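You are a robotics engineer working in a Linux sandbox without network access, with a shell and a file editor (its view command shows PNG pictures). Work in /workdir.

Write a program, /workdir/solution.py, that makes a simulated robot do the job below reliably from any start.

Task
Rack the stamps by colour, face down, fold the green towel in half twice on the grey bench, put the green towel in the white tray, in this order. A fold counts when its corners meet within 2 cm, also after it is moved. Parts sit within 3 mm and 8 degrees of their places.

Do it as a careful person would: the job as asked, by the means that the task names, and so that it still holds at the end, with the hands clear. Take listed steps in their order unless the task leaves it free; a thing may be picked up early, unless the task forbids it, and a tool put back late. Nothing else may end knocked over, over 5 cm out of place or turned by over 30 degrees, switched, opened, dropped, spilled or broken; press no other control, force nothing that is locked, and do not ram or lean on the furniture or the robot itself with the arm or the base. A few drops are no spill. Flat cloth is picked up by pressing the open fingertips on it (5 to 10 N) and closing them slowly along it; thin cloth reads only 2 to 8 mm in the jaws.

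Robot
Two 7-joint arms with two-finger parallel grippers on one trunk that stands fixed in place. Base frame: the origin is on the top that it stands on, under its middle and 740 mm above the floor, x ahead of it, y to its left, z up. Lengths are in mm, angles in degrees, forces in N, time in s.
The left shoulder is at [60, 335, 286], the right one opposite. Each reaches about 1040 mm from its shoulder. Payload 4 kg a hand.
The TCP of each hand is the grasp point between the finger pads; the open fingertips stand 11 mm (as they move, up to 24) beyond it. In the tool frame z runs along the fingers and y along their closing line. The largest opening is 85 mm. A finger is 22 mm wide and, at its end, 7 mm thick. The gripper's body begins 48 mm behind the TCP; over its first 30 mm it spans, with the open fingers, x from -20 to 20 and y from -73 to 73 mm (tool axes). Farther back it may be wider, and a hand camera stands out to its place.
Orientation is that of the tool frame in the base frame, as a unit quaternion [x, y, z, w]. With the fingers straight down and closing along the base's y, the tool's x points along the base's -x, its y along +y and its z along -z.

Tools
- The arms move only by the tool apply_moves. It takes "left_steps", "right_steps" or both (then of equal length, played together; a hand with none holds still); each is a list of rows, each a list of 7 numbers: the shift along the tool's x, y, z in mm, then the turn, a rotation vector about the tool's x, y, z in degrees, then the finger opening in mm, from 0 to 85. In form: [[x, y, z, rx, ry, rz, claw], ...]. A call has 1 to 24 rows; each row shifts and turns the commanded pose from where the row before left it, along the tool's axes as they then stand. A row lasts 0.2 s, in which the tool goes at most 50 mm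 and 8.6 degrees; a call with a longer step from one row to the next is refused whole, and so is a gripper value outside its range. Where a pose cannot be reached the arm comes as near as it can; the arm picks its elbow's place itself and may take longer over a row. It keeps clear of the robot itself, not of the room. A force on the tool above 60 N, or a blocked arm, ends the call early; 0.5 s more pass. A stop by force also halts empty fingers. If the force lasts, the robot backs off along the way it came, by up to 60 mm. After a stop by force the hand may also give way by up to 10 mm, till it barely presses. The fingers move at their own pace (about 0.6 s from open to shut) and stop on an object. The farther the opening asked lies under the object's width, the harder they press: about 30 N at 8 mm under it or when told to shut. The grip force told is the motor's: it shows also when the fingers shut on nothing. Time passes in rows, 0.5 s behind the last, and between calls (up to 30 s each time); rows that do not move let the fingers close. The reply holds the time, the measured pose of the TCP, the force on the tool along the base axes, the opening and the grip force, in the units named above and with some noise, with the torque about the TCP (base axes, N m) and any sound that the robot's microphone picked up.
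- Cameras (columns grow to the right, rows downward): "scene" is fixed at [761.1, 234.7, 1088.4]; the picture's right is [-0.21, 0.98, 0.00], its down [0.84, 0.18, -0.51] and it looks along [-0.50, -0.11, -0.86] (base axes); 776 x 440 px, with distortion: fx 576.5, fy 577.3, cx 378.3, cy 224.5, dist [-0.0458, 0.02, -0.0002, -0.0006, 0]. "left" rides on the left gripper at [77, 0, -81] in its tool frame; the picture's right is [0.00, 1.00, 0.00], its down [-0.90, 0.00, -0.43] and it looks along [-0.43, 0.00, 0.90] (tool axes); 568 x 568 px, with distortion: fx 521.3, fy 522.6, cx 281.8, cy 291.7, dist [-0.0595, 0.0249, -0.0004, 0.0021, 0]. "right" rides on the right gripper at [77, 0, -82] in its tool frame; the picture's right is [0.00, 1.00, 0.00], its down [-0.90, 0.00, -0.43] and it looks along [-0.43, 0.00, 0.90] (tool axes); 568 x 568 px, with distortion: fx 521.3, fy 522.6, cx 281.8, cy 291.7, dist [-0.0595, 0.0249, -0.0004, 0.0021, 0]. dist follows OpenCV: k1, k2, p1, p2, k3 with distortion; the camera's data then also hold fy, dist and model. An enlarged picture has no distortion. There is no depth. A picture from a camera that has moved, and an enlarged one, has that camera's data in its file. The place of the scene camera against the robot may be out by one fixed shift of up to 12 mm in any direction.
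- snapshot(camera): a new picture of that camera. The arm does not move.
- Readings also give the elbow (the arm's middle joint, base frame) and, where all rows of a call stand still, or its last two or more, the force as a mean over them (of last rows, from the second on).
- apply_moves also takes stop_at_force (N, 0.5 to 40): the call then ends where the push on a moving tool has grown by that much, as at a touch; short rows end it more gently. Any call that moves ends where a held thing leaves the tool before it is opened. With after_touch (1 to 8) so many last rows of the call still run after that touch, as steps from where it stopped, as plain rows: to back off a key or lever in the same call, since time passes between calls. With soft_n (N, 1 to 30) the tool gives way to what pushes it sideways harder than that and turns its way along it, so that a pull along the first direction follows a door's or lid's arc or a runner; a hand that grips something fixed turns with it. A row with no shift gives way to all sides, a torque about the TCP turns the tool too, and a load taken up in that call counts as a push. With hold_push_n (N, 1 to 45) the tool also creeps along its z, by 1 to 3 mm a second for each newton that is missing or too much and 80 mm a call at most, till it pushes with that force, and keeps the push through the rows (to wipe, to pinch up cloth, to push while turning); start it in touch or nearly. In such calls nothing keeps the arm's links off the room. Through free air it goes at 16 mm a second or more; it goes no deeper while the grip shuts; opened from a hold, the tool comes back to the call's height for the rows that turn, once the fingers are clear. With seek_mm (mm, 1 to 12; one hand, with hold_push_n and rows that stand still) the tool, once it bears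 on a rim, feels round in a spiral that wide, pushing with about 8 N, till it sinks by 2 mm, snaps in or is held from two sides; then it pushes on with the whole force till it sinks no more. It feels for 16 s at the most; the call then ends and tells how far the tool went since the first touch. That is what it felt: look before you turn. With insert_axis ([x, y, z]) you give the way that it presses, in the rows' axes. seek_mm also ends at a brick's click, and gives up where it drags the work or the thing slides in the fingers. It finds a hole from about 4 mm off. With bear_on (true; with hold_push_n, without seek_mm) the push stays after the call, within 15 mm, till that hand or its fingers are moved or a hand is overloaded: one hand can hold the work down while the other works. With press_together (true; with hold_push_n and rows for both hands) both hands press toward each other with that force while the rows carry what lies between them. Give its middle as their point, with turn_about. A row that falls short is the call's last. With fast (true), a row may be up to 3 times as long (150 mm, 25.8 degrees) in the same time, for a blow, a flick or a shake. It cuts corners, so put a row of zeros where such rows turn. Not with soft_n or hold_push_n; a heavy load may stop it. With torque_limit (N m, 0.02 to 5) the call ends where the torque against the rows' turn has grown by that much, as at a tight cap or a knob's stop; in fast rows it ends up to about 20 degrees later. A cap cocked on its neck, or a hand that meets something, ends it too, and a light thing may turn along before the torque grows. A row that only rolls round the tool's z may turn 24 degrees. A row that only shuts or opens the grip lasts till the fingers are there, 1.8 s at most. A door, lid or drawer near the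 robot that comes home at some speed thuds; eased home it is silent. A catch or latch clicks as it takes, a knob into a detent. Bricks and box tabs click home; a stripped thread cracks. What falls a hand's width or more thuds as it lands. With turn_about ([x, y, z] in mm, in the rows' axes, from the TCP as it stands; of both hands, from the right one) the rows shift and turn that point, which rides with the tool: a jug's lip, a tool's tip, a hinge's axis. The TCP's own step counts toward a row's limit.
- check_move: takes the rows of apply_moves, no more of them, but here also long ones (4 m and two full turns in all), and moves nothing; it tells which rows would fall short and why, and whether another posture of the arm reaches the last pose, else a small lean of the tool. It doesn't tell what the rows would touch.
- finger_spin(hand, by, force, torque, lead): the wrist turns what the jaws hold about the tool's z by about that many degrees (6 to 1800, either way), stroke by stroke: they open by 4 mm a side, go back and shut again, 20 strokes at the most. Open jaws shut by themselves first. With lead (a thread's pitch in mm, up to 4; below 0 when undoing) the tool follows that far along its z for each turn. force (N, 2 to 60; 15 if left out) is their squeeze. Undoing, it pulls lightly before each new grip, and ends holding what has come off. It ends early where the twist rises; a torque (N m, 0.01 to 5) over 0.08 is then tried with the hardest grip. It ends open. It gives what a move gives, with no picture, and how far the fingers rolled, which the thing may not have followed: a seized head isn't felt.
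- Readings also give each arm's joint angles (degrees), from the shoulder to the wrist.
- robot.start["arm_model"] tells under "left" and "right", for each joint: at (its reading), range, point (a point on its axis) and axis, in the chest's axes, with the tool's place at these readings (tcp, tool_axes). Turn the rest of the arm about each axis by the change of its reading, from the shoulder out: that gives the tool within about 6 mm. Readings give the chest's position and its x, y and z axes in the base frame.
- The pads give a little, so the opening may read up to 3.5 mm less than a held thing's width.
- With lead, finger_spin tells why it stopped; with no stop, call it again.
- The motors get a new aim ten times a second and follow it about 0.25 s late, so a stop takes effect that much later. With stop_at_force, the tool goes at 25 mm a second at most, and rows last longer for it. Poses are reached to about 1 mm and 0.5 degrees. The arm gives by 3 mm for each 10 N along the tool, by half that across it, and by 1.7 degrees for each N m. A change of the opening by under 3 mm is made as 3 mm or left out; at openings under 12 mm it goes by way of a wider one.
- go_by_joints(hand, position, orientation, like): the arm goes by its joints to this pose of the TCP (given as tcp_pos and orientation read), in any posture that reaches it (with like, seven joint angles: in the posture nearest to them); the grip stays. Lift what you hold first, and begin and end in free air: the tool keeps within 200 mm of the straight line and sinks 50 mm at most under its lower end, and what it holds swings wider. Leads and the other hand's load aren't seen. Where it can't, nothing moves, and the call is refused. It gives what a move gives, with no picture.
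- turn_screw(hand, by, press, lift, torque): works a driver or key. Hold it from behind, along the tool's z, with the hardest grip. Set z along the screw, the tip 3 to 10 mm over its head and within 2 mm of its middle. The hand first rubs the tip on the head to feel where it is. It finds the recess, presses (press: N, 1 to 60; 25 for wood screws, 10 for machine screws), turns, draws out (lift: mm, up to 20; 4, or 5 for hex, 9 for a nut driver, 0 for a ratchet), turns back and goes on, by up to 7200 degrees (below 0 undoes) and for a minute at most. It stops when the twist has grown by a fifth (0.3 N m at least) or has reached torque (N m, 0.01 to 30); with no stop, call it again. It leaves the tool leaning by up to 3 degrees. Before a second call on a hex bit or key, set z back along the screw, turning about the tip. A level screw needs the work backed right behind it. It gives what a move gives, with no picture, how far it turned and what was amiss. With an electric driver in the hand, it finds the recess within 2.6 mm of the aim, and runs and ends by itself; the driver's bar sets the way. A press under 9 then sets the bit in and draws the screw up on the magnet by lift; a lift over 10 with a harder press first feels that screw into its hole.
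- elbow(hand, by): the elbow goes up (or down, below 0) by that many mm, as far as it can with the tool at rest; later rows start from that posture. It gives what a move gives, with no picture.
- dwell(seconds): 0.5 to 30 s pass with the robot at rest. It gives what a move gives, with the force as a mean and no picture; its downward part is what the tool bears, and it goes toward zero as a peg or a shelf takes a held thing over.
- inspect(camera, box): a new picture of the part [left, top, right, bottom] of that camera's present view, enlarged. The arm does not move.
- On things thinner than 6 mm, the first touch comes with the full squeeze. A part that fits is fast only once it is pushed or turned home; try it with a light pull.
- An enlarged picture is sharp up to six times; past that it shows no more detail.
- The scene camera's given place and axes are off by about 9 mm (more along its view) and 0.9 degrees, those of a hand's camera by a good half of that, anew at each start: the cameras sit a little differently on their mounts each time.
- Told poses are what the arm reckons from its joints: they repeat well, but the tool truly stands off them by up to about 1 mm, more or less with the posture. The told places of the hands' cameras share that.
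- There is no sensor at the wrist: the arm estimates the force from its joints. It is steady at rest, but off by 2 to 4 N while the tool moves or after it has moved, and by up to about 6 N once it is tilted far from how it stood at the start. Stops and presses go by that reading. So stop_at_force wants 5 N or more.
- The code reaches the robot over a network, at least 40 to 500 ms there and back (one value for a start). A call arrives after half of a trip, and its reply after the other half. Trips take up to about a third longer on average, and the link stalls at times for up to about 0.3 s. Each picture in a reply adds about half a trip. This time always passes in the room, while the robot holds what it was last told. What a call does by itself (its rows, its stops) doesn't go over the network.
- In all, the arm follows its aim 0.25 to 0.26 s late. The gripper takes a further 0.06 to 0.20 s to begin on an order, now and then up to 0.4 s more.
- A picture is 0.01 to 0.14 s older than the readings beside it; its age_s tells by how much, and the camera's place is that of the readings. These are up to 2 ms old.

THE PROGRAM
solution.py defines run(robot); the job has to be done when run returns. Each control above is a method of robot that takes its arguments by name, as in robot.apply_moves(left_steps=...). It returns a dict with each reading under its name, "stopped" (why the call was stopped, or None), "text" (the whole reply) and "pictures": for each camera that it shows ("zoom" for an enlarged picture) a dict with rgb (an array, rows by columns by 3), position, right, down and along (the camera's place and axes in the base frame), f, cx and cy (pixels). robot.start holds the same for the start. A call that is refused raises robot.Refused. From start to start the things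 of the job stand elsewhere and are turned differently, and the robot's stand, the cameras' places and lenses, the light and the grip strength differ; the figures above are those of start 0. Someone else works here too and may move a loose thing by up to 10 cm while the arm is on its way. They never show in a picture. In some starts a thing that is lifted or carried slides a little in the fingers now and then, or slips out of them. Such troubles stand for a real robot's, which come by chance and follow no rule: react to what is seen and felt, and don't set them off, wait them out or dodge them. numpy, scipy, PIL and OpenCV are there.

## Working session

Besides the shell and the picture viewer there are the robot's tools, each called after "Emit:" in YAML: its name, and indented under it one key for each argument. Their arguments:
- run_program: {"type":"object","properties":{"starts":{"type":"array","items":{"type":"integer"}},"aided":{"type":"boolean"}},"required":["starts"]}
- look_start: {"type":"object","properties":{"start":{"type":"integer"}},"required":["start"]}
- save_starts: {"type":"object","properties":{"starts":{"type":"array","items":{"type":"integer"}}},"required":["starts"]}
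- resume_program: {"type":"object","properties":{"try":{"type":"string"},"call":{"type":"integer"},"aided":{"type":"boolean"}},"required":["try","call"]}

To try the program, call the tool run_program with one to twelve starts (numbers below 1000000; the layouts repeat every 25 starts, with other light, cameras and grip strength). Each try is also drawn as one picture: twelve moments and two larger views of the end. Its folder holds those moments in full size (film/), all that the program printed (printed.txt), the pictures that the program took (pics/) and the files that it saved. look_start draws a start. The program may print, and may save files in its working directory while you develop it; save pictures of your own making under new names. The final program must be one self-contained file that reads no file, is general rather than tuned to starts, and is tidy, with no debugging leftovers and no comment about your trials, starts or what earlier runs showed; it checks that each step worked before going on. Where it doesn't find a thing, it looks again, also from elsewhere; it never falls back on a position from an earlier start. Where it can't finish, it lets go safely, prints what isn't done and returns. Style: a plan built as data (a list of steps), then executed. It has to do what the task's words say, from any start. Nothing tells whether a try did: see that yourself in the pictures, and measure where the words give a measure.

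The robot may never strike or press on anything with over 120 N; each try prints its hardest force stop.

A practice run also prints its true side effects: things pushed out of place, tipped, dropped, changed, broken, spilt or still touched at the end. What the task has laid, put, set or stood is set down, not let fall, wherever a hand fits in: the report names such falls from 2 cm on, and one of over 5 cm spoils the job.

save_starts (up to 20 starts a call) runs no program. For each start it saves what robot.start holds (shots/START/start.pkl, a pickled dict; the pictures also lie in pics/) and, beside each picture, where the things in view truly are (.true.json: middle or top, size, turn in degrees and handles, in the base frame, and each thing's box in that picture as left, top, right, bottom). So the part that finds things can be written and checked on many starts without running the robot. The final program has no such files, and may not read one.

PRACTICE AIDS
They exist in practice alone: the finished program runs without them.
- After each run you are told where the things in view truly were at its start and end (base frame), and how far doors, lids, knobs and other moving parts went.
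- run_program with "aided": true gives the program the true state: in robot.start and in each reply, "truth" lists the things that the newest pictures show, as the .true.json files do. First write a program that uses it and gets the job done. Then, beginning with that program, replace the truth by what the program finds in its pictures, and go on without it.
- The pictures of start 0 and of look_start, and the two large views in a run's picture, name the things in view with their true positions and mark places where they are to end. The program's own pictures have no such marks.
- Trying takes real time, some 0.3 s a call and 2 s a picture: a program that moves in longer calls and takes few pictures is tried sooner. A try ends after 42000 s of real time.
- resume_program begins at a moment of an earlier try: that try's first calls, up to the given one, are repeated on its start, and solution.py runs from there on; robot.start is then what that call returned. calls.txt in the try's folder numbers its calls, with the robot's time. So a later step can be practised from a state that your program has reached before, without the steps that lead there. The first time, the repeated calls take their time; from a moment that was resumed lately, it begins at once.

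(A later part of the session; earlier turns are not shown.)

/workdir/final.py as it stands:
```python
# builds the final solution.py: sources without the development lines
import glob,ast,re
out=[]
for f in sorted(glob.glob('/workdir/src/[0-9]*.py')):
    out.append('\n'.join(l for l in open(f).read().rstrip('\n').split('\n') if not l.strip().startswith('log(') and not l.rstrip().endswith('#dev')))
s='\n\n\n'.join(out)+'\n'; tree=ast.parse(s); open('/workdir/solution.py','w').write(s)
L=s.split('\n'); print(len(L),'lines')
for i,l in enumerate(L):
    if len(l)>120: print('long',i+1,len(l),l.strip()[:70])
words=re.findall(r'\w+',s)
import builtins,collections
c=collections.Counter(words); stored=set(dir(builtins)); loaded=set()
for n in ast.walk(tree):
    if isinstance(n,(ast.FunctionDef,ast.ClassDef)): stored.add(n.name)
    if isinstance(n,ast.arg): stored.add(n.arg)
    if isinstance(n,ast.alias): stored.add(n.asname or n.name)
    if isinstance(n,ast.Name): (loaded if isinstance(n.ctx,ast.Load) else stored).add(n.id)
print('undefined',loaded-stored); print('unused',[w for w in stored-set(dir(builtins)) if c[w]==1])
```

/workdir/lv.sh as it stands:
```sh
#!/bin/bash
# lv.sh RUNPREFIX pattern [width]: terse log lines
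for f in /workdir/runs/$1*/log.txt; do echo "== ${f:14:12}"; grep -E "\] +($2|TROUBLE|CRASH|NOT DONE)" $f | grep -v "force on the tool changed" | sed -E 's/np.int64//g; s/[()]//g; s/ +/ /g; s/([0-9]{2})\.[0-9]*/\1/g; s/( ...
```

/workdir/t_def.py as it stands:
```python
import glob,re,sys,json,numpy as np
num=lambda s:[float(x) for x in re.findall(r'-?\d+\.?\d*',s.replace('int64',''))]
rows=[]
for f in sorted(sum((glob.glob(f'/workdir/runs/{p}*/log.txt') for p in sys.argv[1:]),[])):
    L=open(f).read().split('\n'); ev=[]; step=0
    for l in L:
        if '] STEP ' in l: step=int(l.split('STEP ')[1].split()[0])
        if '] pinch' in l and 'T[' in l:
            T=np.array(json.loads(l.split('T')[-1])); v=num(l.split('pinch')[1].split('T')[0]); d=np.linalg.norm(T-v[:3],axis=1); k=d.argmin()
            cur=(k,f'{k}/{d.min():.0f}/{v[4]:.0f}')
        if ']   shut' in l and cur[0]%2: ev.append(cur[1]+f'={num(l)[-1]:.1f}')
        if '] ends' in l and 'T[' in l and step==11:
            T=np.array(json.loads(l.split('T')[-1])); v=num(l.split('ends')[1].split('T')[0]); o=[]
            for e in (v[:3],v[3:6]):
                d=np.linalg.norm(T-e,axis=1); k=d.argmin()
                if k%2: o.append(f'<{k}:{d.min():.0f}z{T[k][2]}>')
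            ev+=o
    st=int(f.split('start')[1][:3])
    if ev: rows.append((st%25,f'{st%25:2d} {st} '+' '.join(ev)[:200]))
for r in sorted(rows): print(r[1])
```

Emit:
run_program:
  starts: [342,392,363,355,352,351,331,323,341,321,359,345]
  aided: true

```text
start 342: the program ran to its end; ended at 718 s after 413 calls; force stops 0; side effects: clay towel is still touched; picture: runs/079_start342/film.png
truly, at the start (base frame, mm): red clay stamp middle [338.0, -52.0, 25.0], turned 16.0 degrees; orange clay stamp middle [176.0, -295.0, 25.0], turned -108.0 degrees; yellow clay stamp middle [336.0, -246.0, 25.0], turned 160.0 degrees; green clay stamp middle [222.0, 15.0, 25.0], turned 88.0 degrees; blue clay stamp middle [381.0, -101.0, 25.0], turned 72.0 degrees; purple clay stamp middle [220.0, -213.0, 25.0], turned 91.0 degrees; pink clay stamp middle [402.0, -274.0, 25.0], turned 95.0 degrees; white clay stamp middle [310.0, -374.0, 25.0], turned -58.0 degrees; black clay stamp middle [282.0, -140.0, 25.0], turned 61.0 degrees; green towel middle [209.0, 184.0, 18.0], its own corners [[318.0, 251.0, 1.0], [208.0, 225.0, 1.0], [61.0, 228.0, 9.0], [128.0, 68.0, 1.0]], 28% lying open; grey bench top [100.0, 150.0, 0.0], turned 90.0 degrees; towel tray top [250.0, 510.0, 4.0], turned 90.0 degrees
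truly, at the end (base frame, mm): red clay stamp middle [96.0, -214.0, 33.0], turned -29.0 degrees; green clay stamp middle [140.0, -215.0, 33.0], turned 103.0 degrees; blue clay stamp middle [140.0, -169.0, 33.0], turned 72.0 degrees; purple clay stamp middle [140.0, -126.0, 33.0], turned 90.0 degrees; pink clay stamp middle [184.0, -213.0, 33.0], turned 5.0 degrees; white clay stamp middle [184.0, -169.0, 33.0], turned -162.0 degrees; black clay stamp middle [184.0, -126.0, 33.0], turned 76.0 degrees; green towel middle [248.0, 70.0, 18.0], its own corners [[357.0, 215.0, 8.0], [355.0, -75.0, 1.0], [274.0, -79.0, 110.0], [273.0, 215.0, 107.0]], 52% lying open; grey bench top [100.0, 150.0, 0.0], turned 90.0 degrees; towel tray top [250.0, 510.0, 4.0], turned 90.0 degrees; white tray middle [250.0, 510.0, 15.0], turned 90.0 degrees

start 392: the program ran to its end; ended at 577 s after 401 calls; force stops 0; side effects: clay towel is still touched; picture: runs/079_start392/film.png
truly, at the start (base frame, mm): red clay stamp middle [338.0, -52.0, 25.0], turned 16.0 degrees; orange clay stamp middle [176.0, -295.0, 25.0], turned -108.0 degrees; yellow clay stamp middle [336.0, -246.0, 25.0], turned 160.0 degrees; green clay stamp middle [222.0, 15.0, 25.0], turned 88.0 degrees; blue clay stamp middle [381.0, -101.0, 25.0], turned 72.0 degrees; purple clay stamp middle [220.0, -213.0, 25.0], turned 91.0 degrees; pink clay stamp middle [402.0, -274.0, 25.0], turned 95.0 degrees; white clay stamp middle [310.0, -374.0, 25.0], turned -58.0 degrees; black clay stamp middle [282.0, -140.0, 25.0], turned 61.0 degrees; green towel middle [209.0, 184.0, 18.0], its own corners [[318.0, 251.0, 1.0], [208.0, 225.0, 1.0], [61.0, 228.0, 9.0], [128.0, 68.0, 1.0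]], 28% lying open; grey bench top [100.0, 150.0, 0.0], turned 90.0 degrees; towel tray top [250.0, 510.0, 4.0], turned 90.0 degrees
truly, at the end (base frame, mm): red clay stamp middle [96.0, -214.0, 33.0], turned -30.0 degrees; green clay stamp middle [140.0, -213.0, 33.0], turned 103.0 degrees; blue clay stamp middle [140.0, -171.0, 33.0], turned 72.0 degrees; purple clay stamp middle [140.0, -127.0, 33.0], turned 91.0 degrees; pink clay stamp middle [183.0, -214.0, 33.0], turned 4.0 degrees; white clay stamp middle [184.0, -171.0, 33.0], turned -163.0 degrees; black clay stamp middle [183.0, -126.0, 33.0], turned 77.0 degrees; green towel middle [251.0, 67.0, 19.0], its own corners [[351.0, -88.0, 1.0], [359.0, 205.0, 15.0], [275.0, 220.0, 111.0], [274.0, -75.0, 114.0]], 52% lying open; grey bench top [100.0, 150.0, 0.0], turned 90.0 degrees; towel tray top [250.0, 510.0, 4.0], turned 90.0 degrees; white tray middle [250.0, 510.0, 15.0], turned 90.0 degrees

start 363: the program ran to its end; ended at 736 s after 447 calls; force stops 0; side effects: clay towel is still touched; picture: runs/079_start363/film.png
truly, at the start (base frame, mm): red clay stamp middle [337.0, -38.0, 25.0], turned -29.0 degrees; orange clay stamp middle [75.0, -256.0, 25.0], turned -54.0 degrees; yellow clay stamp middle [268.0, -307.0, 25.0], turned 21.0 degrees; green clay stamp middle [229.0, -112.0, 25.0], turned -45.0 degrees; blue clay stamp middle [226.0, -226.0, 25.0], turned 64.0 degrees; purple clay stamp middle [323.0, -157.0, 25.0], turned 66.0 degrees; pink clay stamp middle [367.0, -250.0, 25.0], turned 57.0 degrees; white clay stamp middle [240.0, -163.0, 25.0], turned 125.0 degrees; black clay stamp middle [240.0, 18.0, 25.0], turned -5.0 degrees; green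 towel middle [179.0, 123.0, 20.0], its own corners [[291.0, 185.0, 1.0], [193.0, 156.0, 1.0], [12.0, 123.0, 1.0], [120.0, 16.0, 1.0]], 27% lying open; towel tray top [250.0, 510.0, 4.0], turned 90.0 degrees
truly, at the end (base frame, mm): red clay stamp middle [96.0, -214.0, 33.0], turned -73.0 degrees; orange clay stamp middle [96.0, -170.0, 33.0], turned 65.0 degrees; yellow clay stamp middle [96.0, -125.0, 33.0], turned 21.0 degrees; green clay stamp middle [141.0, -214.0, 33.0], turned 60.0 degrees; blue clay stamp middle [141.0, -170.0, 33.0], turned 78.0 degrees; pink clay stamp middle [183.0, -214.0, 33.0], turned 12.0 degrees; white clay stamp middle [185.0, -170.0, 33.0], turned 125.0 degrees; black clay stamp middle [184.0, -125.0, 33.0], turned -5.0 degrees; green towel middle [247.0, 70.0, 18.0], its own corners [[353.0, -79.0, 1.0], [353.0, 216.0, 3.0], [275.0, 215.0, 110.0], [275.0, -72.0, 111.0]], 52% lying open; grey bench top [100.0, 150.0, 0.0], turned 90.0 degrees; towel tray top [250.0, 510.0, 4.0], turned 90.0 degrees; white tray middle [250.0, 510.0, 15.0], turned 90.0 degrees
lay half of the towel down: a corner of the towel is rolled up

start 355: the program ran to its end; ended at 831 s after 515 calls; force stops 0; side effects: clay towel is still touched; picture: runs/079_start355/film.png
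truly, at the start (base frame, mm): red clay stamp middle [407.0, -3.0, 25.0], turned 10.0 degrees; orange clay stamp middle [205.0, -285.0, 25.0], turned -101.0 degrees; yellow clay stamp middle [303.0, -49.0, 25.0], turned -159.0 degrees; green clay stamp middle [208.0, -75.0, 25.0], turned -123.0 degrees; blue clay stamp middle [253.0, -256.0, 25.0], turned 63.0 degrees; purple clay stamp middle [272.0, -113.0, 25.0], turned 91.0 degrees; pink clay stamp middle [386.0, -247.0, 25.0], turned 60.0 degrees; white clay stamp middle [287.0, -352.0, 25.0], turned 21.0 degrees; black clay stamp middle [387.0, -99.0, 25.0], turned 131.0 degrees; green towel middle [183.0, 141.0, 22.0], its own corners [[296.0, 192.0, 1.0], [171.0, 183.0, 1.0], [41.0, 182.0, 1.0], [108.0, 52.0, 1.0]], 23% lying open; grey bench top [100.0, 150.0, 0.0], turned 90.0 degrees; towel tray top [250.0, 510.0, 4.0], turned 90.0 degrees
truly, at the end (base frame, mm): red clay stamp middle [96.0, -214.0, 33.0], turned -50.0 degrees; green clay stamp middle [140.0, -215.0, 33.0], turned -123.0 degrees; blue clay stamp middle [140.0, -170.0, 33.0], turned -26.0 degrees; purple clay stamp middle [139.0, -126.0, 33.0], turned 76.0 degrees; pink clay stamp middle [184.0, -214.0, 33.0], turned 15.0 degrees; white clay stamp middle [184.0, -170.0, 33.0], turned 37.0 degrees; black clay stamp middle [184.0, -125.0, 33.0], turned 39.0 degrees; green towel middle [249.0, 70.0, 18.0], its own corners [[356.0, 218.0, 1.0], [355.0, -76.0, 1.0], [273.0, -74.0, 111.0], [274.0, 212.0, 113.0]], 52% lying open; grey bench top [100.0, 150.0, 0.0], turned 90.0 degrees; towel tray top [250.0, 510.0, 4.0], turned 90.0 degrees; white tray middle [250.0, 510.0, 15.0], turned 90.0 degrees
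spread the towel: the towel does not lie flat

start 352: the program ran to its end; ended at 888 s after 541 calls; force stops 0; side effects: clay towel is still touched; picture: runs/079_start352/film.png
truly, at the start (base frame, mm): red clay stamp middle [369.0, -4.0, 25.0], turned -71.0 degrees; orange clay stamp middle [207.0, -250.0, 25.0], turned -179.0 degrees; yellow clay stamp middle [292.0, -328.0, 25.0], turned 81.0 degrees; green clay stamp middle [294.0, -66.0, 25.0], turned 174.0 degrees; blue clay stamp middle [223.0, -165.0, 25.0], turned 61.0 degrees; purple clay stamp middle [262.0, -270.0, 25.0], turned 137.0 degrees; pink clay stamp middle [315.0, -395.0, 25.0], turned 68.0 degrees; white clay stamp middle [346.0, -260.0, 25.0], turned -18.0 degrees; black clay stamp middle [242.0, -42.0, 25.0], turned -14.0 degrees; green towel middle [132.0, 188.0, 20.0], its own corners [[221.0, 278.0, 1.0], [135.0, 227.0, 1.0], [-5.0, 208.0, 1.0], [129.0, 86.0, 1.0]], 26% lying open; towel tray top [250.0, 510.0, 4.0], turned 90.0 degrees
truly, at the end (base frame, mm): orange clay stamp middle [96.0, -169.0, 33.0], turned -164.0 degrees; yellow clay stamp middle [96.0, -125.0, 33.0], turned 96.0 degrees; green clay stamp middle [139.0, -213.0, 33.0], turned -80.0 degrees; blue clay stamp middle [140.0, -169.0, 33.0], turned 61.0 degrees; purple clay stamp middle [139.0, -126.0, 33.0], turned 122.0 degrees; pink clay stamp middle [184.0, -214.0, 33.0], turned -52.0 degrees; white clay stamp middle [185.0, -169.0, 33.0], turned -49.0 degrees; black clay stamp middle [184.0, -125.0, 33.0], turned 1.0 degrees; green towel middle [246.0, 70.0, 19.0], its own corners [[352.0, -76.0, 1.0], [350.0, 216.0, 1.0], [275.0, 217.0, 114.0], [276.0, -77.0, 115.0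]], 49% lying open; towel tray top [250.0, 510.0, 4.0], turned 90.0 degrees; white tray middle [250.0, 510.0, 15.0], turned 90.0 degrees
lay half of the towel down: a corner of the towel is rolled up
lay half of the towel down: a corner of the towel is rolled up

start 351: the program ran to its end; ended at 649 s after 425 calls; force stops 0; side effects: clay towel is still touched; picture: runs/079_start351/film.png
truly, at the start (base frame, mm): red clay stamp middle [403.0, -49.0, 25.0], turned 134.0 degrees; orange clay stamp middle [259.0, -208.0, 25.0], turned 92.0 degrees; yellow clay stamp middle [366.0, 11.0, 25.0], turned 42.0 degrees; green clay stamp middle [241.0, -1.0, 25.0], turned 2.0 degrees; blue clay stamp middle [218.0, -195.0, 25.0], turned 61.0 degrees; purple clay stamp middle [208.0, -254.0, 25.0], turned -117.0 degrees; pink clay stamp middle [372.0, -186.0, 25.0], turned 98.0 degrees; white clay stamp middle [261.0, -287.0, 25.0], turned -95.0 degrees; black clay stamp middle [304.0, -25.0, 25.0], turned -47.0 degrees; green towel middle [219.0, 165.0, 16.0], its own corners [[335.0, 195.0, 1.0], [240.0, 190.0, 1.0], [84.0, 241.0, 1.0], [115.0, 91.0, 1.0]], 25% lying open; grey bench top [100.0, 150.0, 0.0], turned 90.0 degrees; towel tray top [250.0, 510.0, 4.0], turned 90.0 degrees
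truly, at the end (base frame, mm): red clay stamp middle [96.0, -215.0, 33.0], turned -166.0 degrees; orange clay stamp middle [96.0, -170.0, 33.0], turned 107.0 degrees; yellow clay stamp middle [96.0, -127.0, 33.0], turned 43.0 degrees; green clay stamp middle [140.0, -215.0, 33.0], turned 107.0 degrees; blue clay stamp middle [140.0, -171.0, 33.0], turned 62.0 degrees; purple clay stamp middle [140.0, -125.0, 33.0], turned -132.0 degrees; pink clay stamp middle [183.0, -214.0, 33.0], turned 98.0 degrees; white clay stamp middle [183.0, -170.0, 33.0], turned -80.0 degrees; black clay stamp middle [184.0, -127.0, 33.0], turned -47.0 degrees; green towel middle [252.0, 72.0, 18.0], its own corners [[276.0, -76.0, 112.0], [276.0, 217.0, 112.0], [358.0, 222.0, 1.0], [353.0, -71.0, 14.0]], 51% lying open; grey bench top [100.0, 150.0, 0.0], turned 90.0 degrees; towel tray top [250.0, 510.0, 4.0], turned 90.0 degrees; white tray middle [250.0, 510.0, 15.0], turned 90.0 degrees

start 331: the program ran to its end; ended at 615 s after 412 calls; force stops 0; side effects: clay towel is still touched; picture: runs/079_start331/film.png
truly, at the start (base frame, mm): red clay stamp middle [399.0, -126.0, 25.0], turned 4.0 degrees; orange clay stamp middle [211.0, -328.0, 25.0], turned 97.0 degrees; yellow clay stamp middle [414.0, -191.0, 25.0], turned -132.0 degrees; green clay stamp middle [323.0, -8.0, 25.0], turned 172.0 degrees; blue clay stamp middle [228.0, -150.0, 25.0], turned 124.0 degrees; purple clay stamp middle [245.0, -205.0, 25.0], turned 102.0 degrees; pink clay stamp middle [333.0, -214.0, 25.0], turned 137.0 degrees; white clay stamp middle [242.0, -255.0, 25.0], turned 84.0 degrees; black clay stamp middle [276.0, -149.0, 25.0], turned 72.0 degrees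; green towel middle [182.0, 167.0, 20.0], its own corners [[273.0, 261.0, 1.0], [187.0, 207.0, 1.0], [37.0, 146.0, 1.0], [216.0, 10.0, 1.0]], 31% lying open; grey bench top [100.0, 150.0, 0.0], turned 90.0 degrees; towel tray top [250.0, 510.0, 4.0], turned 90.0 degrees
truly, at the end (base frame, mm): yellow clay stamp middle [96.0, -126.0, 33.0], turned -131.0 degrees; green clay stamp middle [140.0, -214.0, 33.0], turned -173.0 degrees; blue clay stamp middle [140.0, -171.0, 33.0], turned 124.0 degrees; purple clay stamp middle [141.0, -126.0, 33.0], turned 87.0 degrees; pink clay stamp middle [184.0, -214.0, 33.0], turned 122.0 degrees; white clay stamp middle [184.0, -171.0, 33.0], turned 100.0 degrees; black clay stamp middle [184.0, -126.0, 33.0], turned 72.0 degrees; green towel middle [255.0, 72.0, 18.0], its own corners [[364.0, -76.0, 1.0], [361.0, 214.0, 1.0], [276.0, 218.0, 113.0], [275.0, -74.0, 110.0]], 51% lying open; grey bench top [100.0, 150.0, 0.0], turned 90.0 degrees; towel tray top [250.0, 510.0, 4.0], turned 90.0 degrees; white tray middle [250.0, 510.0, 15.0], turned 90.0 degrees

start 323: the program ran to its end; ended at 715 s after 400 calls; force stops 0; side effects: clay towel is still touched; picture: runs/079_start323/film.png
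truly, at the start (base frame, mm): red clay stamp middle [351.0, -158.0, 25.0], turned -69.0 degrees; orange clay stamp middle [220.0, -210.0, 25.0], turned 61.0 degrees; yellow clay stamp middle [417.0, -212.0, 25.0], turned -64.0 degrees; green clay stamp middle [269.0, -57.0, 25.0], turned 89.0 degrees; blue clay stamp middle [220.0, -122.0, 25.0], turned -149.0 degrees; purple clay stamp middle [190.0, -291.0, 25.0], turned -124.0 degrees; pink clay stamp middle [391.0, -310.0, 25.0], turned 10.0 degrees; white clay stamp middle [228.0, -375.0, 25.0], turned -78.0 degrees; black clay stamp middle [371.0, -51.0, 25.0], turned -7.0 degrees; green towel middle [124.0, 187.0, 24.0], its own corners [[227.0, 241.0, 1.0], [111.0, 231.0, 2.0], [23.0, 242.0, 10.0], [91.0, 47.0, 1.0]], 26% lying open; towel tray top [250.0, 510.0, 4.0], turned 90.0 degrees
truly, at the end (base frame, mm): red clay stamp middle [96.0, -214.0, 33.0], turned -99.0 degrees; orange clay stamp middle [96.0, -170.0, 33.0], turned 61.0 degrees; green clay stamp middle [139.0, -214.0, 33.0], turned -166.0 degrees; blue clay stamp middle [140.0, -170.0, 33.0], turned -133.0 degrees; purple clay stamp middle [139.0, -126.0, 33.0], turned -140.0 degrees; pink clay stamp middle [185.0, -214.0, 33.0], turned -95.0 degrees; white clay stamp middle [184.0, -170.0, 33.0], turned 178.0 degrees; black clay stamp middle [184.0, -126.0, 33.0], turned -8.0 degrees; green towel middle [254.0, 70.0, 18.0], its own corners [[364.0, -79.0, 1.0], [363.0, 213.0, 1.0], [275.0, 220.0, 108.0], [274.0, -75.0, 110.0]], 51% lying open; grey bench top [100.0, 150.0, 0.0], turned 90.0 degrees; towel tray top [250.0, 510.0, 4.0], turned 90.0 degrees; white tray middle [250.0, 510.0, 15.0], turned 90.0 degrees

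start 341: the program ran to its end; ended at 665 s after 444 calls; force stops 0; side effects: clay towel is still touched; picture: runs/079_start341/film.png
truly, at the start (base frame, mm): red clay stamp middle [316.0, -28.0, 25.0], turned -74.0 degrees; orange clay stamp middle [303.0, -355.0, 25.0], turned -172.0 degrees; yellow clay stamp middle [405.0, -93.0, 25.0], turned 117.0 degrees; green clay stamp middle [223.0, -42.0, 25.0], turned -82.0 degrees; blue clay stamp middle [276.0, -136.0, 25.0], turned -15.0 degrees; purple clay stamp middle [378.0, -177.0, 25.0], turned 110.0 degrees; pink clay stamp middle [344.0, -308.0, 25.0], turned -135.0 degrees; white clay stamp middle [191.0, -300.0, 25.0], turned 89.0 degrees; black clay stamp middle [317.0, -101.0, 25.0], turned -80.0 degrees; green towel middle [175.0, 174.0, 21.0], its own corners [[259.0, 277.0, 1.0], [177.0, 217.0, 1.0], [30.0, 185.0, 12.0], [186.0, 86.0, 1.0]], 25% lying open; towel tray top [250.0, 510.0, 4.0], turned 90.0 degrees
truly, at the end (base frame, mm): green clay stamp middle [140.0, -214.0, 33.0], turned -84.0 degrees; blue clay stamp middle [141.0, -170.0, 33.0], turned 0.0 degrees; purple clay stamp middle [141.0, -125.0, 33.0], turned 111.0 degrees; pink clay stamp middle [184.0, -214.0, 33.0], turned 150.0 degrees; white clay stamp middle [185.0, -170.0, 33.0], turned 90.0 degrees; black clay stamp middle [184.0, -125.0, 33.0], turned -100.0 degrees; green towel middle [246.0, 70.0, 19.0], its own corners [[275.0, -78.0, 107.0], [275.0, 216.0, 105.0], [362.0, 216.0, 8.0], [358.0, -75.0, 1.0]], 56% lying open; grey bench top [100.0, 150.0, 0.0], turned 90.0 degrees; towel tray top [250.0, 510.0, 4.0], turned 90.0 degrees; white tray middle [250.0, 510.0, 15.0], turned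 90.0 degrees

start 321: the program ran to its end; ended at 729 s after 467 calls; force stops 0; side effects: clay towel is still touched; picture: runs/079_start321/film.png
truly, at the start (base frame, mm): red clay stamp middle [410.0, -84.0, 25.0], turned -36.0 degrees; orange clay stamp middle [145.0, -282.0, 25.0], turned -45.0 degrees; yellow clay stamp middle [307.0, -147.0, 25.0], turned 100.0 degrees; green clay stamp middle [289.0, 38.0, 25.0], turned 37.0 degrees; blue clay stamp middle [261.0, -91.0, 25.0], turned -178.0 degrees; purple clay stamp middle [381.0, -168.0, 25.0], turned 79.0 degrees; pink clay stamp middle [321.0, -191.0, 25.0], turned -23.0 degrees; white clay stamp middle [263.0, -373.0, 25.0], turned 63.0 degrees; black clay stamp middle [218.0, 12.0, 25.0], turned 117.0 degrees; green towel middle [202.0, 169.0, 18.0], its own corners [[318.0, 224.0, 1.0], [219.0, 210.0, 1.0], [53.0, 237.0, 1.0], [157.0, 105.0, 31.0]], 23% lying open; towel tray top [250.0, 510.0, 4.0], turned 90.0 degrees; white tray middle [250.0, 510.0, 15.0], turned 90.0 degrees
truly, at the end (base frame, mm): orange clay stamp middle [96.0, -170.0, 33.0], turned -71.0 degrees; yellow clay stamp middle [97.0, -126.0, 33.0], turned 86.0 degrees; green clay stamp middle [140.0, -213.0, 33.0], turned 37.0 degrees; blue clay stamp middle [140.0, -169.0, 33.0], turned -163.0 degrees; purple clay stamp middle [140.0, -126.0, 33.0], turned 78.0 degrees; pink clay stamp middle [184.0, -213.0, 33.0], turned -23.0 degrees; white clay stamp middle [184.0, -169.0, 33.0], turned -57.0 degrees; black clay stamp middle [184.0, -125.0, 33.0], turned 118.0 degrees; green towel middle [254.0, 70.0, 19.0], its own corners [[366.0, -77.0, 1.0], [363.0, 218.0, 1.0], [275.0, 218.0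, 112.0], [274.0, -76.0, 112.0]], 52% lying open; grey bench top [100.0, 150.0, 0.0], turned 90.0 degrees; towel tray top [250.0, 510.0, 4.0], turned 90.0 degrees; white tray middle [250.0, 510.0, 15.0], turned 90.0 degrees
spread the towel: the towel does not lie flat

start 359: the program ran to its end; ended at 745 s after 450 calls; force stops 0; side effects: clay towel is still touched; picture: runs/079_start359/film.png
truly, at the start (base frame, mm): red clay stamp middle [332.0, 25.0, 25.0], turned 160.0 degrees; orange clay stamp middle [249.0, -235.0, 25.0], turned -136.0 degrees; yellow clay stamp middle [356.0, -112.0, 25.0], turned -110.0 degrees; green clay stamp middle [218.0, -13.0, 25.0], turned 124.0 degrees; blue clay stamp middle [248.0, -94.0, 25.0], turned 84.0 degrees; purple clay stamp middle [294.0, -176.0, 25.0], turned -26.0 degrees; pink clay stamp middle [411.0, -188.0, 25.0], turned 112.0 degrees; white clay stamp middle [240.0, -182.0, 25.0], turned 115.0 degrees; black clay stamp middle [361.0, 83.0, 25.0], turned 168.0 degrees; green towel middle [166.0, 168.0, 19.0], its own corners [[277.0, 230.0, 1.0], [161.0, 210.0, 2.0], [15.0, 207.0, 1.0], [135.0, 27.0, 1.0]], 35% lying open; towel tray top [250.0, 510.0, 4.0], turned 90.0 degrees
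truly, at the end (base frame, mm): red clay stamp middle [95.0, -214.0, 33.0], turned 99.0 degrees; green clay stamp middle [140.0, -214.0, 33.0], turned -115.0 degrees; blue clay stamp middle [140.0, -170.0, 33.0], turned 100.0 degrees; purple clay stamp middle [140.0, -127.0, 33.0], turned -40.0 degrees; pink clay stamp middle [183.0, -214.0, 33.0], turned 112.0 degrees; white clay stamp middle [184.0, -170.0, 33.0], turned 116.0 degrees; black clay stamp middle [184.0, -126.0, 33.0], turned -102.0 degrees; green towel middle [250.0, 80.0, 19.0], its own corners [[275.0, -77.0, 108.0], [274.0, 214.0, 114.0], [352.0, 236.0, 1.0], [365.0, -58.0, 1.0]], 52% lying open; grey bench top [100.0, 150.0, 0.0], turned 90.0 degrees; towel tray top [250.0, 510.0, 4.0], turned 90.0 degrees; white tray middle [250.0, 510.0, 15.0], turned 90.0 degrees

start 345: the program ran to its end; ended at 1181 s after 621 calls; force stops 0; side effects: clay towel is still touched; picture: runs/079_start345/film.png
truly, at the start (base frame, mm): red clay stamp middle [404.0, -58.0, 25.0], turned 62.0 degrees; orange clay stamp middle [213.0, -247.0, 25.0], turned -27.0 degrees; yellow clay stamp middle [397.0, -170.0, 25.0], turned -81.0 degrees; green clay stamp middle [222.0, -106.0, 25.0], turned 131.0 degrees; blue clay stamp middle [225.0, -151.0, 25.0], turned -137.0 degrees; purple clay stamp middle [298.0, -206.0, 25.0], turned -80.0 degrees; pink clay stamp middle [375.0, -364.0, 25.0], turned 106.0 degrees; white clay stamp middle [385.0, -254.0, 25.0], turned 150.0 degrees; black clay stamp middle [352.0, -133.0, 25.0], turned 149.0 degrees; green towel middle [187.0, 153.0, 19.0], its own corners [[283.0, 218.0, 1.0], [162.0, 209.0, 1.0], [57.0, 199.0, 1.0], [165.0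, -4.0, 1.0]], 30% lying open; grey bench top [100.0, 150.0, 0.0], turned 90.0 degrees; towel tray top [250.0, 510.0, 4.0], turned 90.0 degrees
truly, at the end (base frame, mm): red clay stamp middle [96.0, -213.0, 33.0], turned 17.0 degrees; orange clay stamp middle [96.0, -171.0, 33.0], turned -12.0 degrees; yellow clay stamp middle [96.0, -127.0, 33.0], turned -81.0 degrees; green clay stamp middle [140.0, -214.0, 33.0], turned -125.0 degrees; blue clay stamp middle [140.0, -170.0, 33.0], turned -138.0 degrees; purple clay stamp middle [140.0, -126.0, 33.0], turned -95.0 degrees; white clay stamp middle [184.0, -171.0, 33.0], turned 90.0 degrees; black clay stamp middle [184.0, -126.0, 33.0], turned 164.0 degrees; green towel middle [343.0, 71.0, 89.0], its own corners [[287.0, -66.0, 1.0], [306.0, 219.0, 1.0], [354.0, 220.0, 258.0], [348.0, -70.0, 241.0]], 18% lying open; grey bench top [100.0, 150.0, 0.0], turned 90.0 degrees; towel tray top [250.0, 510.0, 4.0], turned 90.0 degrees; white tray middle [250.0, 510.0, 15.0], turned 90.0 degrees
take the towel by a short side: the towel's short side does not lie free
lay half of the towel down: a corner of the towel is rolled up
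```

```bash
cd /workdir; cp -r src src_good13; python3 t_def.py 079; ./lv.sh 079_start345 'pinch|shut|kite|top|triangle|stretched|hem |face|ends|sharp|STEP' 170 | tail -62
```

```text
 1 351 3/2/105=5.3 1/10/104=2.4 <3:17z14>
 2 352 3/65/133=5.9 1/68/98=6.8 3/42/108=3.2 1/35/98=7.9 <1:2z1> <1:2z1>
 5 355 3/2/113=2.5 1/2/109=7.2 3/7/95=3.2 <1:2z1>
 6 331 3/1/115=2.8 1/2/106=2.4 <1:3z1>
 9 359 3/2/105=2.4 <3:1z1>
13 363 3/1/114=2.4 1/2/109=7.2 <1:3z3>
16 341 3/31/96=3.2 3/2/109=4.4 <3:2z1>
17 342 3/24/120=6.8 1/1/107=5.2 <1:1z1>
17 392 3/25/122=7.6 1/2/106=9.6 <1:16z15>
20 345 3/1/104=2.5 3/16/104=6.0 3/19/120=3.2 1/2/105=2.5 <3:19z13>
21 321 3/44/127=8.0 1/2/105=13.6 1/1/98=2.4 <1:1z1>
23 323 3/2/98=2.3 1/1/104=6.7 <1:1z1>
280 STEP 4 bring in the right hand
296 STEP 5 take the towel by a corner
308 pinch right [165 -4. 0.] 108 103 244 0 T[[283,218,1],[162,209,1],[57,199,1],[165,-4,1]]
311 shut [-1.9 0.8 8.3] [-1.3 2.0 1.6] 2.5
312 STEP 6 take the opposite corner
324 kite [322 69 0.] 366 132 43 T[[209,13,1],[182,123,1],[216,-135,1],[305,-286,131]]
329 pinch left [325 72 0.] -145 133 29 0 T[[209,13,1],[182,123,1],[216,-135,1],[305,-286,131]]
332 shut [1.6 -0.3 11] [1.4 -0.9 2.7] 11
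346 kite [183 130 0.] 361 96 17 T[[237,447,49],[239,383,43],[181,130,1],[158,167,1]]
349 pinch right [182 130 0.] 48 96 273 0 T[[237,447,49],[239,383,43],[181,130,1],[158,167,1]]
352 shut [1.9 1.3 10] [1.6 3.3 2.3] 2.5
369 kite [306 76 0.] 373 132 48 T[[177,116,8],[179,16,7],[306,-288,129],[323,-123,1]]
374 pinch left [312 77 0.] -143 119 41 0 T[[177,116,8],[179,16,7],[306,-288,129],[323,-123,1]]
377 shut [1.3 0.1 11] [0.6 -1.9 2.2] 7.2
391 kite [195 123 0.] 363 129 82 T[[291,439,22],[260,368,66],[192,125,3],[178,154,1]]
394 pinch right [192 123 0.] 51 128 235 0 T[[291,439,22],[260,368,66],[192,125,3],[178,154,1]]
397 shut [0. 2.6 10] [-1.3 3.5 3.4] 7.2
414 kite [261 85 0.] 385 108 43 T[[298,51,1],[204,27,3],[307,-296,140],[280,-258,14]]
418 pinch left [258 86 0.] -54 106 171 0 T[[298,51,1],[204,27,3],[307,-296,140],[280,-258,14]]
421 shut [1. -2.1 13] [0.5 -1.0 3.6] 8.8
422 STEP 7 take the towel by a short side
426 stretched 336 425 [1.6 -4.5 0. ] [-2.2 4.7 2.4]
439 top left [309,185],2.8
439 top right [309,185],0.2
446 triangle left [306,192],131 T[[218,253,14],[307,191,1],[208,-147,16],[287,-50,1]]
446 TROUBLE take the towel by a short side the towel's short side does not lie free
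454 STEP 5 take the towel by a corner
469 pinch right [300 -60 0.] 142 104 319 0 T[[245,232,13],[307,191,1],[208,-147,16],[287,-50,1]]
472 shut [-0.6 0.7 11 ] [1.2 1.2 2.1] 6.0
479 pinch right [309 -40 0.] 160 120 367 0 T[[245,232,10],[309,188,1],[209,-148,5],[292,-49,1]]
482 shut [-0.2 -1.4 10] [0.6 0.5 1.7] 3.2
483 STEP 6 take the opposite corner
496 kite [213 89 0.] 395 106 14 T[[136,-41,1],[211,91,1],[261,-79,5],[306,-278,137]]
501 pinch left [212 90 0.] -92 104 42 0 T[[136,-41,1],[211,91,1],[261,-79,5],[306,-278,137]]
504 shut [2.5 -0.9 11] [0.6 0.2 1.6] 2.5
505 STEP 7 take the towel by a short side
509 stretched 346 440 [2. -4. 0.9] [-2.1 4. 3.2]
521 top left [409,9.],0.5
521 top right [409,9.],4.6
527 triangle right [416,-26],224 T[[326,62,16],[142,221,1],[417,-26,3],[230,-152,28]]
531 pinch left [417 -25 0.] 172 96 351 0 T[[326,62,16],[142,221,1],[417,-25,3],[231,-154,26]]
534 shut [2.4 -0.2 11] [0.8 -1.1 1.7] 2.5
537 stretched 207 234 [2.1 -1.3 1.7] [-2.2 2.3 1.9]
541 STEP 8 spread the towel
547 hem [0.5,[368,-91],[386,203],15,[115,92]] T[[376,-85,17],[385,204,6],[163,204,172],[173,-51,182]]
551 STEP 9 find the towel's flat side
558 hem [0.2,[380,-88],[385,205],5,[105,88]] T[[376,-85,17],[385,204,6],[269,204,2],[306,-57,15]]
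558 sharp 104 4.2
558 sharp 84 0.7
558 STEP 10 take the towel's flat side
573 face [[2.,-0.5,1.5],2.0,[-3.8,1.5,5.7],2.0]
575 STEP 11 lay half of the towel down
583 ends {[355,212],[342,-77]} 291 T[[275,-73,112],[274,216,111],[357,212,1],[341,-64,13]]
583 sharp 99 5.2
583 sharp 123 13
583 TROUBLE lay half of the towel down a corner of the towel is rolled up
587 STEP 9 find the towel's flat side
591 hem [0.7,[338,-79],[354,213],18,[124,102]] T[[283,-74,8],[282,218,2],[357,212,1],[341,-64,13]]
591 STEP 10 take the towel's flat side
617 face [[-0.2,-1.7,6.3],2.5,[-3.9,0.9,3.1],2.8]
619 stretched 260 271 [1.9 -3.5 0.7] [-2.4 4. 0.6]
621 STEP 11 lay half of the towel down
```

```bash
cd /workdir && ./lv.sh 079 'stretched|ends|sharp|\[stop\]|\[sound\]' 120 | awk '/^==/{printf "\n%s ", $2; next} /stretched/{printf "S%s>%s ", $3,$4; next} /sharp/{printf "(%s %s) ", $3,$4; next} /ends/{printf "| "; next} {printf "[%s] ", substr($0,1,70)}'; echo; for f in runs/079*/log.txt; do echo $(echo $f | cut -c15-17) $(grep -E "\] +(pinch|shut)" $f | python3 -c "
import sys,re,json,numpy as np
num=lambda s:[float(x) for x in re.findall(r'-?\d+\.?\d*',s)]
for l in sys.stdin:
    if '] pinch' in l:
        T=np.array(json.loads(l.split('T')[-1])); v=num(l.split('pinch')[1].split('T')[0]); d=np.linalg.norm(T-v[:3],axis=1)
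        print(f\"{l.split('pinch ')[1][0]}{d.argmin()}/{d.min():.0f}/a{v[4]:.0f}/s{(v[5]-v[3])%360-180:.0f}\",end='')
    else: print(f'={num(l)[-1]:.1f}',end=' ')
"); done
```

```text
079_start321 S350>441 S263>262 [370 TROUBLE spread the towel the towel does not lie flat] S337>441 S242>242 (89 1.2) (91 2.2) | (92 1.1) (87 0.2) 
079_start323 S363>442 S236>236 (93 1.6) (91 2.2) | (99 1.0) (90 0.5) 
079_start331 S358>441 S227>235 (91 2.1) (90 1.3) | (103 3.2) (90 0.6) 
079_start341 S397>442 S227>235 (105 5.1) (102 3.1) | (87 1.3) (100 3.8) 
079_start342 S369>442 S252>252 (89 2.3) (88 0.3) | (86 0.4) (96 0.8) 
079_start345 S336>425 [446 TROUBLE take the towel by a short side the towel's short side does] [473 [stop] stopped in row 3 right hand: the held thing left the tool; ] S346>440 S207>234 (104 4.2) (84 0.7) | (99 5.2) (123 13) [583 TROUBLE lay half of the towel down a corner of the towel is rolled] S260>271 
079_start351 S334>441 S240>240 (88 0.2) (96 2.0) | (91 0.3) (82 1.3) 
079_start352 S332>437 S196>225 (95 5.6) (90 3.1) | (110 2.7) [440 TROUBLE lay half of the towel down a corner of the towel is rolled] S265>273 [503 TROUBLE lay half of the towel down a corner of the towel is rolled] (94 2.0) (92 1.5) | (100 2.2) (90 0.1) 
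079_start355 S331>425 S191>205 [416 TROUBLE spread the towel the towel does not lie flat] S376>440 S238>237 (100 2.5) (94 2.2) | (96 1.3) (95 2.4) 
079_start359 [374 [stop] stopped in row 8 right hand: the held thing left the tool; ] S354>441 S247>246 (99 4.6) (98 2.8) | (99 3.7) (96 1.5) 
079_start363 S361>441 S191>219 S258>271 [415 TROUBLE lay half of the towel down a corner of the towel is rolled] (99 2.9) (96 1.6) | (89 0.3) (91 0.2) 
079_start392 S343>430 S221>235 (91 1.1) (90 0.6) | (88 2.3) (92 0.8) 
321 r3/44/a127/s6=8.0 l1/2/a105/s45=13.6 l2/32/a94/s31=3.2 l1/1/a98/s43=2.4 r0/1/a95/s-45=2.4
323 r3/2/a98/s-46=2.3 l1/1/a104/s44=6.7 r0/1/a95/s-44=2.3
331 r3/1/a115/s45=2.8 l1/2/a106/s45=2.4 r0/1/a93/s-45=2.4
341 r3/31/a96/s48=3.2 l0/17/a101/s-50=2.9 r0/2/a92/s48=2.5 l2/18/a87/s44=10.8 r3/2/a109/s-47=4.4
342 r3/24/a120/s11=6.8 l0/16/a95/s47=8.0 r2/54/a109/s47=6.5 r1/1/a107/s-45=5.2
345 r3/1/a104/s-44=2.5 l0/130/a133/s-5=11.2 r2/1/a96/s45=2.5 l0/141/a119/s5=7.2 r2/4/a129/s4=7.2 l0/53/a106/s46=8.8 r3/16/a104/s-3=6.0 r3/19/a120/s27=3.2 l1/2/a105/s-45=2.5 l2/3/a96/s-1=2.5
351 r3/2/a105/s44=5.3 l1/10/a104/s47=2.4 l2/2/a92/s46=2.4
352 r3/65/a133/s-12=5.9 l1/68/a98/s68=6.8 r3/42/a108/s36=3.2 l1/35/a98/s46=7.9 r0/1/a94/s-47=2.3
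355 r3/2/a113/s42=2.5 l0/19/a120/s-61=2.9 r2/78/a117/s-27=5.1 r1/2/a109/s-48=7.2 l3/7/a95/s42=3.2 l0/3/a112/s43=6.8
359 r0/13/a90/s-62=1.9 l2/38/a110/s45=7.9 r0/1/a63/s1=38.4 r3/2/a105/s-48=2.4
363 r3/1/a114/s-47=2.4 l1/2/a109/s45=7.2 l2/1/a96/s-0=2.0
392 r3/25/a122/s10=7.6 l1/2/a106/s43=9.6 r0/2/a94/s-45=2.8
```

```bash
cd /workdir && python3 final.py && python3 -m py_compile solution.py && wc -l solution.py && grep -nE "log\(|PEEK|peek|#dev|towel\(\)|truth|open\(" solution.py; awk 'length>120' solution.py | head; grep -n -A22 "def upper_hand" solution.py
```

```text
1735 lines
undefined {'trouble', 'further'}
unused []
1734 solution.py
471:    logs = np.log((np.asarray(colour, float) + 10) / (np.asarray(grey) + 10))
942:    logs = np.log((cv2.GaussianBlur(view.rgb, (0, 0), 1.0) / grey * np.mean(grey)) + 4).astype(np.float32)
955:            self.shade[~seen] = np.log(view.sample(self.grid.points).sum(2) + 10)[~seen]
1038:    step = ndimage.gaussian_filter(np.log(view.sample(grid.points) + 10), (1.5, 3, 0), order=(1, 0, 0))
1052:    rim = cv2.morphologyEx(np.log(view.sample(grid.points).min(2) + 10), cv2.MORPH_TOPHAT, np.ones((7, 7)))
1333:    def upper_hand(self):
1334-        """The hand whose short side lies uppermost, in the towel laid down from its diagonal."""
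1335-        arms = self.arms
1336-        if heading(arms.look("scene").origin - self.place) > 55:
1337-            arms.move({"left": tips_at(arms.tips("left"), self.yaw("left"), (14, 38))})
1338-        shape = Shape([arms.look_closely(self.place, 190)], arms.grey["scene"])
1339-
1340-        def on_top(hand):
1341-            tip = self.next_corner(shape, hand)
1342-            if tip is None or length(tip.place - arms.tips(hand)) > TOWEL_WIDTH + 25:
1343-                return -1
1344-            return shape.hem_strength(tip.place, -SIDE[hand] * np.arange(105, 156, 2))
1345-
1346-        return max(HANDS, key=on_top)
1347-
1348-    def lean_away(self, hand, tip):
1349-        """Leans a hand about its fingertips, so that it leaves the other one room at a tip.
1350-
1351-        The right one leans less to its side, where its elbow would swing to the wall."""
1352-        def leaning(lean):
1353-            return tips_at(self.arms.tips(hand), self.yaw(hand), lean)
1354-
1355-        def merit(lean):
```

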